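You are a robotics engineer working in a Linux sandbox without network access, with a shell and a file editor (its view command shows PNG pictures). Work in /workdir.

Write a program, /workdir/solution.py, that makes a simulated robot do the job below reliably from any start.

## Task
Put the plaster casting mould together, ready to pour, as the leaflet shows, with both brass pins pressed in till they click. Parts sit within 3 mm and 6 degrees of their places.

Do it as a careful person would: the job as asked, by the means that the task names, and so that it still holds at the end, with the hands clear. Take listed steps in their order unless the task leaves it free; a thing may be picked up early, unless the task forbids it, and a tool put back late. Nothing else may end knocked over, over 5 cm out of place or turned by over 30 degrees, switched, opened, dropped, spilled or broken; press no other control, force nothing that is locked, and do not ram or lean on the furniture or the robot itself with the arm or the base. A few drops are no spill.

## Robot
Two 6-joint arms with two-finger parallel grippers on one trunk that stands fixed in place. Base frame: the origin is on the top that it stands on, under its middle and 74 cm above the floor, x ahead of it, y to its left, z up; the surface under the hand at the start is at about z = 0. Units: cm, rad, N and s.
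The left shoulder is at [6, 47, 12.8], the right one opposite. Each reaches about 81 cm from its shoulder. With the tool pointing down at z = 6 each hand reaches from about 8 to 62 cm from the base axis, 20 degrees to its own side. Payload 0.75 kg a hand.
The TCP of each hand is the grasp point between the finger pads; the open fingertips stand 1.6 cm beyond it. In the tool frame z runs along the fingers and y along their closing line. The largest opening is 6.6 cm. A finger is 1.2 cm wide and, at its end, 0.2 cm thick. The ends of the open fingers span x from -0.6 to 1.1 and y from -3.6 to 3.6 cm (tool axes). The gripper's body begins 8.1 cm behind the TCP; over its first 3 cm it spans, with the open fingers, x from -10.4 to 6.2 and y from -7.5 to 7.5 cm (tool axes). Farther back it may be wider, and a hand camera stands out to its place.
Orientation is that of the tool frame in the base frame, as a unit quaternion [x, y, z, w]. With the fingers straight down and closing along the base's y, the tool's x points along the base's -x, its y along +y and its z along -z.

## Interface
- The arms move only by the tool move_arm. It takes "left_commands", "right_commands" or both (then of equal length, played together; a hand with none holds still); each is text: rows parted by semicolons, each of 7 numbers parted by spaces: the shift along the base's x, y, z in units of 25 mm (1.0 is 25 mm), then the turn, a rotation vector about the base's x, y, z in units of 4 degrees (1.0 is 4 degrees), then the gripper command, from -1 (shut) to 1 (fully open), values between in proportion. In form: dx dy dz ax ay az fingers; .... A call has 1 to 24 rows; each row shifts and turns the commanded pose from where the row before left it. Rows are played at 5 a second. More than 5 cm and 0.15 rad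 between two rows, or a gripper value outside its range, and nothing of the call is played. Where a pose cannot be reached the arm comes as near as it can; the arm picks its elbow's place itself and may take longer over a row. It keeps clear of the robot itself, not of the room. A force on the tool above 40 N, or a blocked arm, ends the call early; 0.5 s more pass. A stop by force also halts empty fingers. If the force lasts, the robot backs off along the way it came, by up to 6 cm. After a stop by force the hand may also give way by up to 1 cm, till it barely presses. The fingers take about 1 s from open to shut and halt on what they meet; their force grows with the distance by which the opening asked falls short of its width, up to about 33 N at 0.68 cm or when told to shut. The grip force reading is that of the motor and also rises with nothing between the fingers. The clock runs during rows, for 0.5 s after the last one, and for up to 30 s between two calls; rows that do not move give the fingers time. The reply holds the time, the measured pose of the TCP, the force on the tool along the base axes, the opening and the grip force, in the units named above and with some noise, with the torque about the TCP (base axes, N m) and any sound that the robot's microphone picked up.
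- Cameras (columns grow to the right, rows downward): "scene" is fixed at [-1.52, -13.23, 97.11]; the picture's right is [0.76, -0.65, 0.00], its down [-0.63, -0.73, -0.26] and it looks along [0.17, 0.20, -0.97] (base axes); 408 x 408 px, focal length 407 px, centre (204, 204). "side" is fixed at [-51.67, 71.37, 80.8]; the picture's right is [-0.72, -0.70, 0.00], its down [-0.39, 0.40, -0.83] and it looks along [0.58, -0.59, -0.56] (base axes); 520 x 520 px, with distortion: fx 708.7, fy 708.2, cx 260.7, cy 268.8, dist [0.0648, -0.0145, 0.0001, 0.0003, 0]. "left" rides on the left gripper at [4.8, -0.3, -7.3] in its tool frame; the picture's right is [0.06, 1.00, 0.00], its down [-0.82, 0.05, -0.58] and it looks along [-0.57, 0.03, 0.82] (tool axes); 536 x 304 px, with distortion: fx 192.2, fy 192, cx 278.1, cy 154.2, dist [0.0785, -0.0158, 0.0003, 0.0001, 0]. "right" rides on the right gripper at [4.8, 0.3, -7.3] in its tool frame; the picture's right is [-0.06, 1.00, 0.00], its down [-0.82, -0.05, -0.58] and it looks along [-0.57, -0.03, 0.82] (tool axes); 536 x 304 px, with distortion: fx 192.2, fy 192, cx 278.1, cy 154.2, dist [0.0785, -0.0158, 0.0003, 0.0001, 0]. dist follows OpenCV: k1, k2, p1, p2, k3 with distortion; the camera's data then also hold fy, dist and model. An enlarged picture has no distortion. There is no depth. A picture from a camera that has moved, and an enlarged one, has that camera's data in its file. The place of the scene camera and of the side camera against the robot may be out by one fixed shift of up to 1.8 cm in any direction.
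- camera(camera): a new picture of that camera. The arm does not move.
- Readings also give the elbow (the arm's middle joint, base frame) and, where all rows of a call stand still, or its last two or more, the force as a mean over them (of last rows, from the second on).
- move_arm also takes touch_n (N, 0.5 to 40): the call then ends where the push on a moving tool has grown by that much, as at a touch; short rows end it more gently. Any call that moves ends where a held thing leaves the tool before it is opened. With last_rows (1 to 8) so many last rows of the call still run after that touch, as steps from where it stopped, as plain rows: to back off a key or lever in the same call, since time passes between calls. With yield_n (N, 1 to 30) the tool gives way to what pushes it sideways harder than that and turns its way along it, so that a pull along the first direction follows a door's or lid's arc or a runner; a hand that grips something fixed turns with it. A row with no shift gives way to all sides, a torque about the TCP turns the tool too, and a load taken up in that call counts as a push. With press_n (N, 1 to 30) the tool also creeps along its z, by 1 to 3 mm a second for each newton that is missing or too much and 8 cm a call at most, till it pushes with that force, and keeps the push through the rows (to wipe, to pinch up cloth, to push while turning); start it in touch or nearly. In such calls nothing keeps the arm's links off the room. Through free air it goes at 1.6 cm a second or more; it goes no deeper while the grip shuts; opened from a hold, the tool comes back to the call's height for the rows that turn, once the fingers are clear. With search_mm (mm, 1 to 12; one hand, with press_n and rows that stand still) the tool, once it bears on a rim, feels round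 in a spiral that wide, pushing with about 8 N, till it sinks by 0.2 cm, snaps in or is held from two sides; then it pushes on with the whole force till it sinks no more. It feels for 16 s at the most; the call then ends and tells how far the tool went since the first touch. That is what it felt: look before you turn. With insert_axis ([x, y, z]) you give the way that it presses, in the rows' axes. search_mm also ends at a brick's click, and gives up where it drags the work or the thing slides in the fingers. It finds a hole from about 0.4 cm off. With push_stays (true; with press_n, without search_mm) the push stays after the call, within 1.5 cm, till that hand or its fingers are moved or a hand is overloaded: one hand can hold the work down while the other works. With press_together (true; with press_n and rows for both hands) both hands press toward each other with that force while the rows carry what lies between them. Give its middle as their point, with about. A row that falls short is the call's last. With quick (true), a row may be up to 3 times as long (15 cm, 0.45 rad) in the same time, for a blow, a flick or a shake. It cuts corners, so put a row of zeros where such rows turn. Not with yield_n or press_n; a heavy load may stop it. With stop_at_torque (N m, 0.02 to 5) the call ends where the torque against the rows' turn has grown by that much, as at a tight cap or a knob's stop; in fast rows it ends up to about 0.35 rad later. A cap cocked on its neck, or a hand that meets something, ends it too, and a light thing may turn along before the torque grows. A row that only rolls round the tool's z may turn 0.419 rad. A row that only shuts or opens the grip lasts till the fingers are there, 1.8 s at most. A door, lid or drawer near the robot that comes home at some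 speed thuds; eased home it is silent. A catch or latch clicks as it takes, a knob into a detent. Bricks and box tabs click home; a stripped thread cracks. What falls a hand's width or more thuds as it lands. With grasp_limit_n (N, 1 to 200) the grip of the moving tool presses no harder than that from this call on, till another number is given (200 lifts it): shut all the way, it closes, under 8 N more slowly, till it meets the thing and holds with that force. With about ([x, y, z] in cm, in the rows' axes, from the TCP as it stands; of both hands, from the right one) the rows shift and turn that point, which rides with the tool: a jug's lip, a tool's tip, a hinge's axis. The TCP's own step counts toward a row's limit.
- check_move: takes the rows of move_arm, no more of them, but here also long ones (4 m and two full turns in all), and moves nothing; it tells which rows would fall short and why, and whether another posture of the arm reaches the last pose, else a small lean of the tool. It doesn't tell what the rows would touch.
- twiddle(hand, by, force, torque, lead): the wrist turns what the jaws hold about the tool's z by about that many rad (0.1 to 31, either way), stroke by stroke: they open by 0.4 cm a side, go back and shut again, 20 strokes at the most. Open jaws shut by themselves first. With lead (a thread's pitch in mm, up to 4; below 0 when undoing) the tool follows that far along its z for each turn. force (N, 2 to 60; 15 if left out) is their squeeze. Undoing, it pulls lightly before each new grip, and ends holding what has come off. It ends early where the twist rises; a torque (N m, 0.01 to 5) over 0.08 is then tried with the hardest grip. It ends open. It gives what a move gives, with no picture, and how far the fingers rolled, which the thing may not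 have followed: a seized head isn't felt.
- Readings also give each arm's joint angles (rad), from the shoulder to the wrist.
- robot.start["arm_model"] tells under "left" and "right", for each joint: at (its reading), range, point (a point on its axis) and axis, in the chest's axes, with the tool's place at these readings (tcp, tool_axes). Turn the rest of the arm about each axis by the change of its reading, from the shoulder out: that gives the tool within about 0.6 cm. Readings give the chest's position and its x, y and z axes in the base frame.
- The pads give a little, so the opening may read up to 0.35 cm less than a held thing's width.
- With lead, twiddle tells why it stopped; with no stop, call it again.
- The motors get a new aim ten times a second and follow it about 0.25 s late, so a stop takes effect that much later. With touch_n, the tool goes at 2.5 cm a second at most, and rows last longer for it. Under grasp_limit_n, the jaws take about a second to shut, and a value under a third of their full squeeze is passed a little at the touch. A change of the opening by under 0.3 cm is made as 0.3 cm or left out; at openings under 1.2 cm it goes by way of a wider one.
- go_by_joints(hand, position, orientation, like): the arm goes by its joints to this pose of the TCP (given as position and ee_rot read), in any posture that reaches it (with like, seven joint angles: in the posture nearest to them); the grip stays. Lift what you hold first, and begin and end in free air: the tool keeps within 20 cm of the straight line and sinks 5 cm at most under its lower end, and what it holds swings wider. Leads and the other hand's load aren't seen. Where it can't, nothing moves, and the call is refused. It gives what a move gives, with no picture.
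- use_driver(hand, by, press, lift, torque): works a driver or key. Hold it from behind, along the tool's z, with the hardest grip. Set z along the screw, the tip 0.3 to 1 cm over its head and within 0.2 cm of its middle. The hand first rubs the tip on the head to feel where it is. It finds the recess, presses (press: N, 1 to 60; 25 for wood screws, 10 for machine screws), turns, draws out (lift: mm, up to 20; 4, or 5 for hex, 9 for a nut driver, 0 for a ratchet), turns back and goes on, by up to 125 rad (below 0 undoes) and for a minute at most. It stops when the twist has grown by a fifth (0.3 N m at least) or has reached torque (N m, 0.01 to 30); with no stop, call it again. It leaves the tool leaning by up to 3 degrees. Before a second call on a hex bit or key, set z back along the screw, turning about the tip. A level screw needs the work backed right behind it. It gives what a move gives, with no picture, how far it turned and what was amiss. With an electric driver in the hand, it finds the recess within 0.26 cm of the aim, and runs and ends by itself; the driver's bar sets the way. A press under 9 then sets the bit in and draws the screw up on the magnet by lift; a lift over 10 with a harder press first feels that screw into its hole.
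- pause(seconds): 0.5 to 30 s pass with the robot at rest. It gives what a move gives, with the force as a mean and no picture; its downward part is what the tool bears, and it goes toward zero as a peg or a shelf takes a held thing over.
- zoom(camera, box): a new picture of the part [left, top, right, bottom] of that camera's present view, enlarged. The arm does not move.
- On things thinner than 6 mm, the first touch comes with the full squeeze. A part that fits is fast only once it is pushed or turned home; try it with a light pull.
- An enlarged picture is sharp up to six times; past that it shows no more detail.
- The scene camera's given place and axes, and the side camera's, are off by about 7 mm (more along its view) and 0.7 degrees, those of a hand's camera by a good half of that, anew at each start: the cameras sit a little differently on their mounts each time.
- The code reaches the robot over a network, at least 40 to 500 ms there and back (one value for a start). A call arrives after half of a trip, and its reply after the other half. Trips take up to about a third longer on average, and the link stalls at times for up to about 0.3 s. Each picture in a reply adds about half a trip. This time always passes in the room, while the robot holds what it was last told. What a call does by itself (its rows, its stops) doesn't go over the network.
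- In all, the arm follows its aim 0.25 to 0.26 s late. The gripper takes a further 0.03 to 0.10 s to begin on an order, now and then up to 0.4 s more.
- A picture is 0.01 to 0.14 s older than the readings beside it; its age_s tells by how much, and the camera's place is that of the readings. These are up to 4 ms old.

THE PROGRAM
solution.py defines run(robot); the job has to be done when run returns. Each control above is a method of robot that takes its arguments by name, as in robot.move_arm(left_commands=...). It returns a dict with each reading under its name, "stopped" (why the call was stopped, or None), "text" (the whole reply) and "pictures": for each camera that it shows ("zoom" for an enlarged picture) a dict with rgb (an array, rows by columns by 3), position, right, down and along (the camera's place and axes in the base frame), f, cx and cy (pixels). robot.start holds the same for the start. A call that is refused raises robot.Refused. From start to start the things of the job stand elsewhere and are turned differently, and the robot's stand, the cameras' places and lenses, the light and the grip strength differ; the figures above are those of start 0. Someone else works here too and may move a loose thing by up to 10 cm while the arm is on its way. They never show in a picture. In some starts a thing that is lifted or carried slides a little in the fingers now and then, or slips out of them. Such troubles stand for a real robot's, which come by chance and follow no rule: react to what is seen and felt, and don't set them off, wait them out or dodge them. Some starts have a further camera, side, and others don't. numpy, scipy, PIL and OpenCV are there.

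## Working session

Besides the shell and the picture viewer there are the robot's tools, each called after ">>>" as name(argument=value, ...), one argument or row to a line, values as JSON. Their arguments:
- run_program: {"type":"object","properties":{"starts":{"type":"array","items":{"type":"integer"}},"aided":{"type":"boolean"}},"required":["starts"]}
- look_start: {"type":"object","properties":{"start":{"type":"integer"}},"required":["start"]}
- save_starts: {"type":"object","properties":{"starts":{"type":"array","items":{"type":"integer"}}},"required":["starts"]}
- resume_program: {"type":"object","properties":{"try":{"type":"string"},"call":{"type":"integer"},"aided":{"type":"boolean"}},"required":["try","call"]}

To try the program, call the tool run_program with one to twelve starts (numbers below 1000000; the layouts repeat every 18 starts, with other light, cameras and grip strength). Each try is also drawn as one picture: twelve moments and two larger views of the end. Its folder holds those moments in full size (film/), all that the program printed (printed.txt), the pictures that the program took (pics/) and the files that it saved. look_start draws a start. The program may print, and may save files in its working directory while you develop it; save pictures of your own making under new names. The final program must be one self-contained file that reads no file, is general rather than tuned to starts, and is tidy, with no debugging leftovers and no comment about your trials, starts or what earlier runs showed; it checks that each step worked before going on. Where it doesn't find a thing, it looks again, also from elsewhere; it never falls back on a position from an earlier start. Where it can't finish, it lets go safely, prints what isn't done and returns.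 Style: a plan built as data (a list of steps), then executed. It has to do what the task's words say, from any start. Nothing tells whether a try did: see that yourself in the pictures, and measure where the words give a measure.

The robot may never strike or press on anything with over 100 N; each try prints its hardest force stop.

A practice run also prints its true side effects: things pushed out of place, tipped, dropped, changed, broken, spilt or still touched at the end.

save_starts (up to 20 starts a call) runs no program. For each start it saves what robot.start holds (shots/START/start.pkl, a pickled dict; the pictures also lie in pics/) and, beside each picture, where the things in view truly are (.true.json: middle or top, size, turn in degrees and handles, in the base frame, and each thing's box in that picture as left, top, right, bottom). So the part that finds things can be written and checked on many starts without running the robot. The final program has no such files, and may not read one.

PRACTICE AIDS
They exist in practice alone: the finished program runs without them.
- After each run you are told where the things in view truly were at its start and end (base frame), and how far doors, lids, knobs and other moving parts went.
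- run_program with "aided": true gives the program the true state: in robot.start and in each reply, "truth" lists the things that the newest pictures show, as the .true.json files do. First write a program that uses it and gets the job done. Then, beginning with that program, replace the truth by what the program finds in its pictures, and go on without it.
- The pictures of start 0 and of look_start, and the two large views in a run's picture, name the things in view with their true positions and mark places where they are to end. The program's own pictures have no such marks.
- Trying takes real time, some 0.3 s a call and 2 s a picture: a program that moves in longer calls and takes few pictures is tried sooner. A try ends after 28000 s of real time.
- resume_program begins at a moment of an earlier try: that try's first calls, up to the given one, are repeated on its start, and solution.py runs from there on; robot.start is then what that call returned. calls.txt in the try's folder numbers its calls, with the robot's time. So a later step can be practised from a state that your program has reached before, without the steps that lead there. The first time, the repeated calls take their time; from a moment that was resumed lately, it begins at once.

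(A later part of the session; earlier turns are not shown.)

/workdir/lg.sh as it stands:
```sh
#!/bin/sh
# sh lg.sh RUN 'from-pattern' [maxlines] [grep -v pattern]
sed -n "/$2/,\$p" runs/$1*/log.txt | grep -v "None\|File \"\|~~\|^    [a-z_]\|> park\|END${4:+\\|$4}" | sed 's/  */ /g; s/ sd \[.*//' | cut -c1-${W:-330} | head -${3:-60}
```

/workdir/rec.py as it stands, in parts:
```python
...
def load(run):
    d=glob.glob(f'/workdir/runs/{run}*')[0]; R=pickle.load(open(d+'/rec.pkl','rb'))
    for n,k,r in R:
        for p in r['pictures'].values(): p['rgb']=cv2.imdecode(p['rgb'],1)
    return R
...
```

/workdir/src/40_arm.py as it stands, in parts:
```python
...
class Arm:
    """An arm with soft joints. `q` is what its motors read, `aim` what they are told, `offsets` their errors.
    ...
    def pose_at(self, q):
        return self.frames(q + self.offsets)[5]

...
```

View /workdir/w/m0.png

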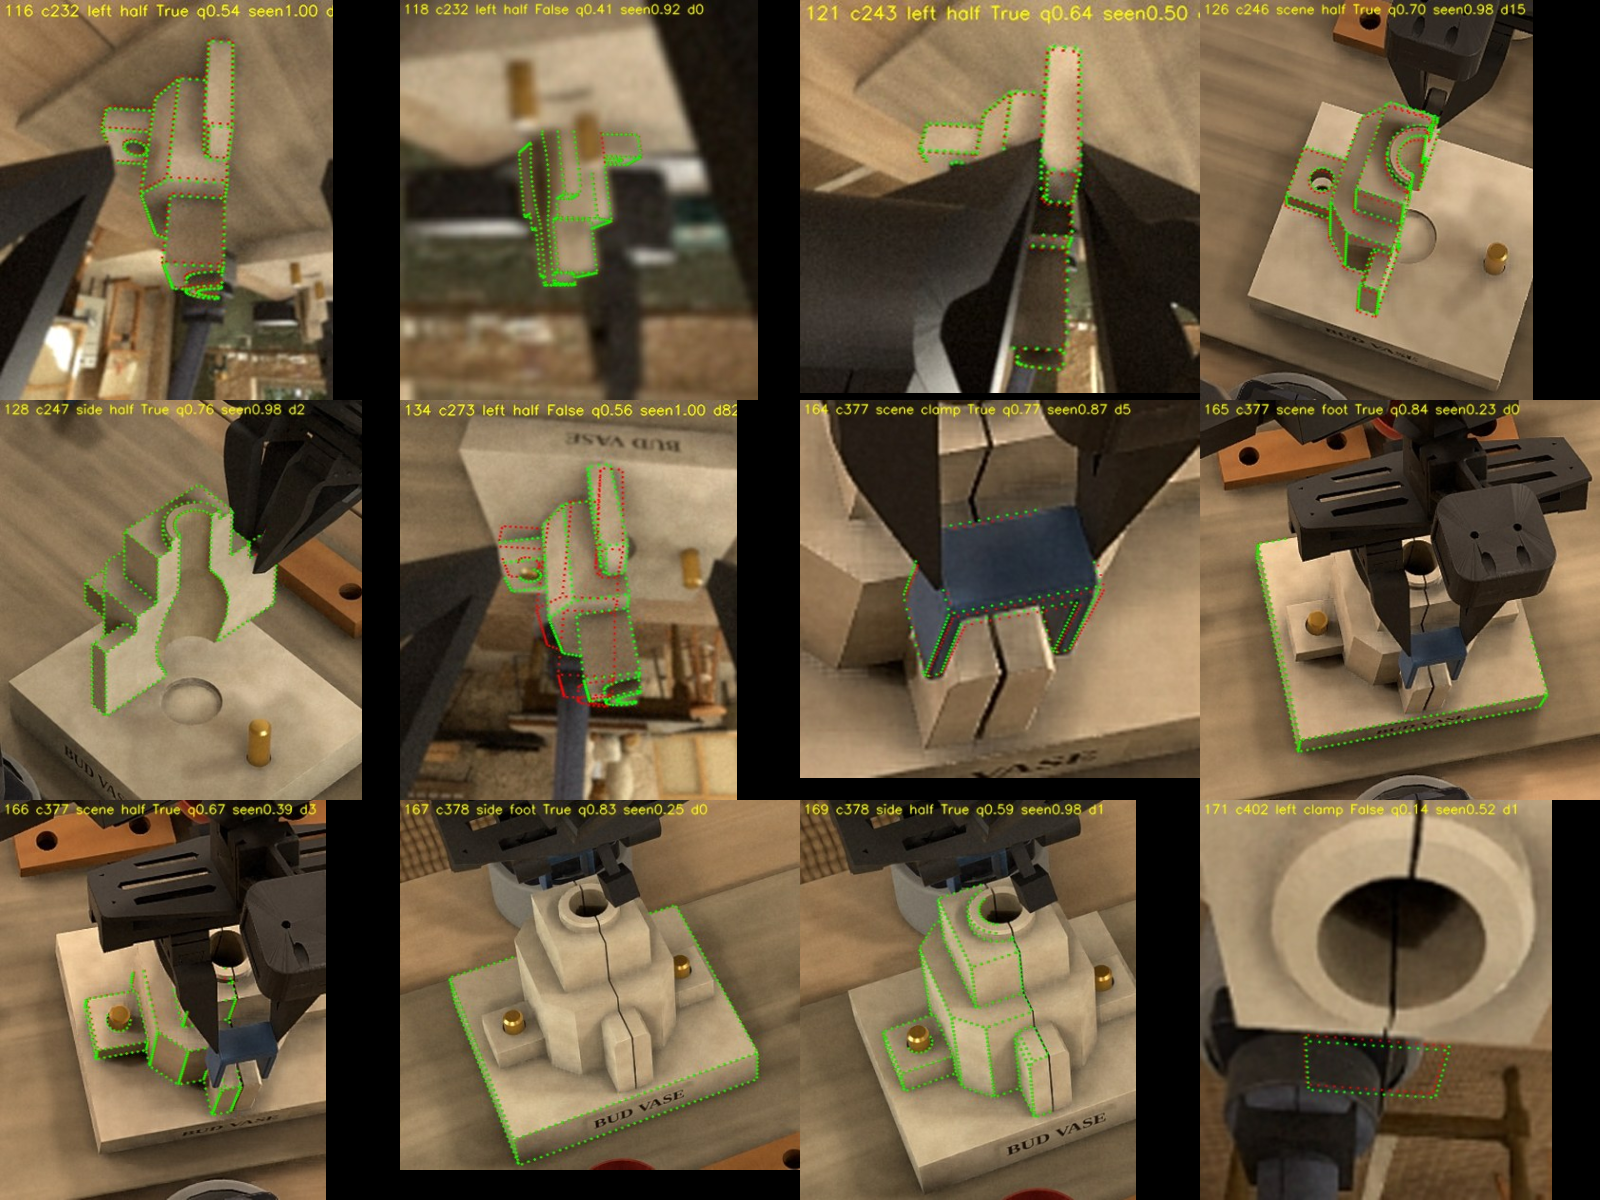

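```bash
cd /workdir && python3 rec.py 016_start8 left 204 244 | cut -c1-150 | sed 's/  */ /g; s/dcmd.*//' | awk 'NR<8||NR>22'; python3 rec.py 016_start8 right 256 268 | sed 's/  */ /g; s/dcmd.*//' ; python3 rec.py 016_start8 right 300 322 | sed 's/  */ /g; s/dcmd.*//'
```

```text
204 daim [ 8 6 2 6 -11 -2] dq [ 9 9 2 4 -11 1] lag [ 5 8 -4 9 -6 -8] F [1 0 2] 
205 daim [ 10 8 3 7 -13 -3] dq [ 4 5 6 6 -13 -4] lag [10 11 -7 11 -5 -7] F [1 0 3] 
206 daim [ 8 7 2 6 -11 -3] dq [ 11 10 2 9 -14 -3] lag [ 7 8 -7 8 -2 -7] F [1 1 3] 
207 daim [0 0 0 0 0 0] dq [ 0 1 2 3 0 -10] lag [ 7 8 -9 5 -2 2] F [1 0 3] 
208 daim [ 0 -118 -101 -79 136 165] dq [ 3 -107 -83 -76 137 148] lag [ 4 -4 -27 2 -4 20] F [-1 -1 -6] 
210 daim [ 376 671 -707 -397 -586 1168] dq [ 372 674 -704 -385 -586 1167] lag [ 8 -6 -29 -10 -4 21] F [-1 5 -2] 
214 daim [ 0 10 0 -4 -5 -15] dq [ 5 9 -2 -17 -5 5] lag [ 3 -6 -27 3 -4 1] F [-1 5 -3] 
231 daim [0 0 7 4 0 5] dq [ 0 0 6 11 -4 2] lag [ 2 -13 -11 -11 -4 20] F [ 1 -3 0] 
232 daim [ 0 10 6 11 -11 -16] dq [ 1 4 5 1 -8 -1] lag [ 1 -7 -10 -1 -6 4] F [0 0 0] 
233 daim [ 0 5 6 10 -9 -11] dq [ -1 5 4 9 -6 -12] lag [ 2 -8 -8 0 -10 5] F [0 0 0] 
234 daim [ 0 5 6 10 -9 -12] dq [ 0 6 4 12 -10 -14] lag [ 2 -9 -7 -2 -9 8] F [ 0 -1 1] 
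235 daim [ 0 4 5 10 -8 -11] dq [ 0 5 3 5 -8 -5] lag [ 1 -9 -5 3 -9 2] F [0 0 0] 
236 daim [ 0 5 5 10 -8 -11] dq [ 0 5 4 5 -8 -5] lag [ 1 -10 -5 8 -9 -4] F [0 0 1] 
237 daim [ 0 5 5 11 -8 -12] dq [ 0 4 7 12 -10 -12] lag [ 2 -9 -7 7 -8 -5] F [0 0 1] 
238 daim [ 0 5 5 13 -9 -14] dq [ 0 3 7 12 -9 -16] lag [ 2 -6 -8 7 -7 -2] F [0 0 1] 
239 daim [ 0 4 4 10 -7 -11] dq [ 0 1 2 11 -11 -9] lag [ 2 -3 -7 6 -3 -4] F [0 1 3] 
240 daim [ 0 7 6 -4 6 1] dq [ 0 0 3 13 -2 -25] lag [ 1 3 -3 -11 5 22] F [ 0 -1 6] 
241 daim [ 1 -17 -15 4 -11 -7] dq [ 2 0 1 9 -2 -6] lag [ 1 -14 -19 -16 -3 21] F [ 0 0 -1] 
242 daim [0 0 0 0 0 0] dq [ 0 0 -2 -6 -7 7] lag [ 0 -14 -18 -11 3 14] F [ 0 -1 -1] 
243 daim [-14 -70 34 -27 30 31] dq [ -8 -64 23 -34 37 39] lag [ -6 -20 -6 -4 -4 7] F [ 1 -5 -1] 
244 daim [-17 -93 29 -42 62 40] dq [-26 -95 31 -23 67 14] lag [ 3 -18 -8 -23 -9 32] F [ 1 -5 -1] 
256 daim [ 0 -6 6 1 -1 -1] dq [ 0 -4 8 9 0 -3] lag [ 0 -34 1 1 3 -5] F [ 2 7 -1] 
258 daim [ 7 -19 55 -1 -42 -6] dq [ 2 -23 59 0 -43 -7] lag [ 5 -30 -3 0 4 -3] F [ 2 6 -1] 
259 daim [ 0 -2 10 4 -7 -1] dq [ 2 -3 7 0 -5 0] lag [ 3 -29 0 4 3 -5] F [ 2 7 -1] 
260 daim [ 1 -1 6 1 -5 0] dq [ 2 0 4 1 -3 1] lag [ 2 -31 2 4 0 -7] F [ 2 7 -1] 
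261 daim [ 1 -1 6 0 -4 0] dq [ 0 -5 9 0 -5 0] lag [ 3 -28 -1 4 1 -7] F [ 2 7 -2] 
262 daim [ 1 -1 5 0 -4 0] dq [ 2 0 5 0 -5 -2] lag [ 2 -29 -1 5 1 -5] F [ 2 7 -1] 
263 daim [ 2 -1 7 1 -6 0] dq [ 1 -3 10 0 -8 0] lag [ 3 -27 -4 6 4 -5] F [ 2 6 -2] 
264 daim [ 2 -2 8 1 -6 -1] dq [ 1 -2 7 0 -4 -1] lag [ 3 -27 -3 6 2 -5] F [ 2 6 -1] 
265 daim [0 0 0 0 0 0] dq [ 1 0 0 1 0 -1] lag [ 2 -26 -3 5 3 -3] F [2 5 0] 
266 daim [ 0 -64 -75 12 113 41] dq [ 0 -53 -61 11 104 34] lag [ 2 -37 -18 6 12 3] F [ 1 0 -6] 
268 daim [-1314 -607 740 494 -566 576] dq [-1309 -621 726 486 -553 569] lag [ -2 -23 -3 14 0 10] F [ 6 0 -2] 
300 daim [-3 1 6 -1 -8 0] dq [-1 2 6 -2 -9 0] lag [-7 -5 -3 -5 1 3] F [0 1 2] 
301 daim [-3 1 7 -2 -8 0] dq [-2 2 8 0 -8 1] lag [-8 -6 -4 -7 1 2] F [0 1 2] 
302 daim [-2 1 5 -1 -6 0] dq [-3 0 6 -2 -8 0] lag [-7 -4 -6 -6 3 2] F [0 1 2] 
303 daim [0 0 0 0 0 0] dq [-2 0 1 0 -2 1] lag [-5 -5 -7 -6 5 1] F [0 2 3] 
304 daim [ 0 -70 -88 10 131 -55] dq [ -1 -53 -70 11 129 -43] lag [ -4 -22 -25 -7 7 -10] F [ 0 0 -6] 
306 daim [ 336 -198 -32 349 -584 2090] dq [ 332 -218 -28 336 -573 2076] lag [ 0 -3 -28 6 -4 4] F [-1 -4 -3] 
307 daim [ 168 192 -60 217 -231 1346] dq [ 168 194 -65 215 -233 1351] lag [ 0 -5 -24 7 -2 -1] F [ 0 -4 -3] 
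311 daim [-22 17 48 22 -44 -30] dq [ -9 15 34 13 -47 -16] lag [-13 -3 -10 16 0 -16] F [0 1 3] 
312 daim [ 0 -1 0 7 -8 -4] dq [ -5 0 6 18 -11 -12] lag [ -8 -3 -15 5 3 -8] F [-1 0 1] 
313 daim [ 0 -19 0 9 0 -10] dq [ 0 1 -2 2 5 -3] lag [ -8 -24 -13 12 -1 -15] F [ 1 5 -3] 
314 daim [ 0 -4 0 2 1 -2] dq [-1 -4 2 10 -1 -9] lag [ -7 -25 -15 4 1 -8] F [ 1 6 -3] 
315 daim [-7 -1 0 2 -2 -5] dq [-4 -1 2 -3 -1 -2] lag [-10 -25 -17 9 -1 -11] F [ 1 5 -3] 
316 daim [ 0 -1 0 7 -2 -7] dq [ -3 -1 -1 13 -4 -16] lag [ -7 -26 -15 3 1 -2] F [ 1 6 -3] 
317 daim [ 0 0 11 7 0 0] dq [-1 0 4 0 2 2] lag [ -7 -25 -9 10 -1 -3] F [ 2 5 -2] 
318 daim [ 0 -2 0 7 -1 -6] dq [ 0 -1 2 11 -3 -2] lag [ -7 -26 -11 7 1 -7] F [ 1 5 -2] 
319 daim [ 0 0 0 0 -3 -6] dq [ 0 0 1 -2 -5 -3] lag [ -7 -26 -12 9 2 -10] F [ 2 5 -2] 
321 daim [ 19 34 -20 -37 0 42] dq [ 11 14 -3 -32 -2 32] lag [ 1 -6 -28 3 5 0] F [-1 -4 -3] 
322 daim [ 1 0 -2 0 -2 0] dq [ 0 4 -6 -3 4 5] lag [ 1 -10 -25 7 0 -6] F [-1 -6 -4] 
```

```bash
cd /workdir
python3 - <<'E'
from dev import *
import json
for s in range(18):
    st=pickle.load(open(f'shots/{s}/start.pkl','rb')); T=json.load(open(f'shots/{s}/pics/000_scene.true.json'))['things']
    L=[t for t in T if 'leaflet' in t['name']]
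    print(s,st['left_position'],st['right_position'],np.round(np.array(st['right_joint angles'])[[0,6]],1),np.round(np.array(st['left_joint angles'])[[0,6]],1),[(t['centre'][:2],t['yaw']) for t in L],'side' in st['pictures'])
class S: start=st
a=Arm(S,'right')
for q in ([-0.45,0,1.45,0,1.69,-0.45],[-0.45,-0.05,1.25,0,1.94,-0.45],[-0.45,0,1.2,0,1.94,-0.45]): print(a.pose_at(np.array(q))[:3,3])
E
```

```text
0 [29.1, 20.2, 28.2] [35.01, -4.25, 22.74] [1. 1.] [0.9 0.9] [([49.2, 3.8], -85.0)] True
1 [32.98, 12.75, 27.45] [36.25, -20.6, 22.93] [0.7 0.7] [0.9 0.9] [([45.2, -7.2], -91.0)] True
2 [31.14, 16.77, 27.67] [33.9, -9.35, 22.85] [0.9 0.9] [0.9 0.9] [([49.3, 9.6], -90.0)] True
3 [35.31, 22.52, 23.0] [32.76, -12.8, 22.88] [0.9 0.9] [0.7 0.7] [([49.6, 2.7], -89.0)] True
4 [31.7, 27.42, 30.82] [28.08, -6.14, 27.09] [1.1 1.1] [0.7 0.6] [([49.2, 3.4], -87.0)] True
5 [33.21, 12.04, 25.93] [34.68, -23.31, 23.11] [0.7 0.7] [0.9 0.9] [([48.8, -2.5], -84.0)] True
6 [38.63, 63.12, 24.62] [31.64, -27.36, 31.04] [0.7 0.6] [-0.5 -0.5] [([22.6, -2.5], 91.0)] True
7 [34.79, 5.55, 22.74] [36.28, -30.82, 27.85] [0.5 0.5] [1. 1.] [([24.5, -1.0], 83.0)] True
8 [29.21, 20.08, 31.0] [28.28, -4.94, 25.28] [1.1 1.1] [0.9 0.9] [([46.8, -6.2], -96.0)] True
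9 [38.16, 63.8, 21.79] [28.71, -20.59, 31.77] [0.9 0.9] [-0.5 -0.5] [([23.0, 2.0], 90.0)] True
10 [30.99, 16.99, 23.03] [33.57, -10.78, 25.45] [0.9 0.9] [0.9 0.9] [([46.3, 6.6], -90.0)] True
11 [39.54, 31.24, 22.96] [34.46, -6.59, 22.75] [1.  0.9] [0.4 0.4] [([48.4, -8.1], -91.0)] True
12 [38.01, 33.51, 27.5] [28.57, -2.67, 22.84] [1.1 1.1] [0.4 0.4] [([46.2, -12.6], -92.0)] True
13 [33.04, 12.38, 22.9] [33.63, -10.19, 22.84] [0.9 0.9] [0.9 0.9] [([48.4, -4.3], -93.0)] True
14 [34.59, 6.68, 22.79] [33.23, -29.69, 28.06] [0.6 0.6] [1.  0.9] [([25.2, -0.6], 90.0)] True
15 [38.0, 64.32, 24.81] [41.6, -29.69, 22.9] [0.5 0.4] [-0.5 -0.5] [([21.8, -11.6], 99.0)] True
16 [31.3, 16.4, 22.93] [33.59, -10.64, 25.79] [0.9 0.9] [0.9 0.9] [([47.7, -5.8], -93.0)] True
17 [31.33, 16.25, 22.94] [33.99, -8.96, 22.83] [0.9 0.9] [0.9 0.9] [([49.4, 2.9], -91.0)] True
[ 38.21 -62.56  26.42]
[ 35.21 -61.11  33.93]
[ 36.57 -61.77  33.67]
```

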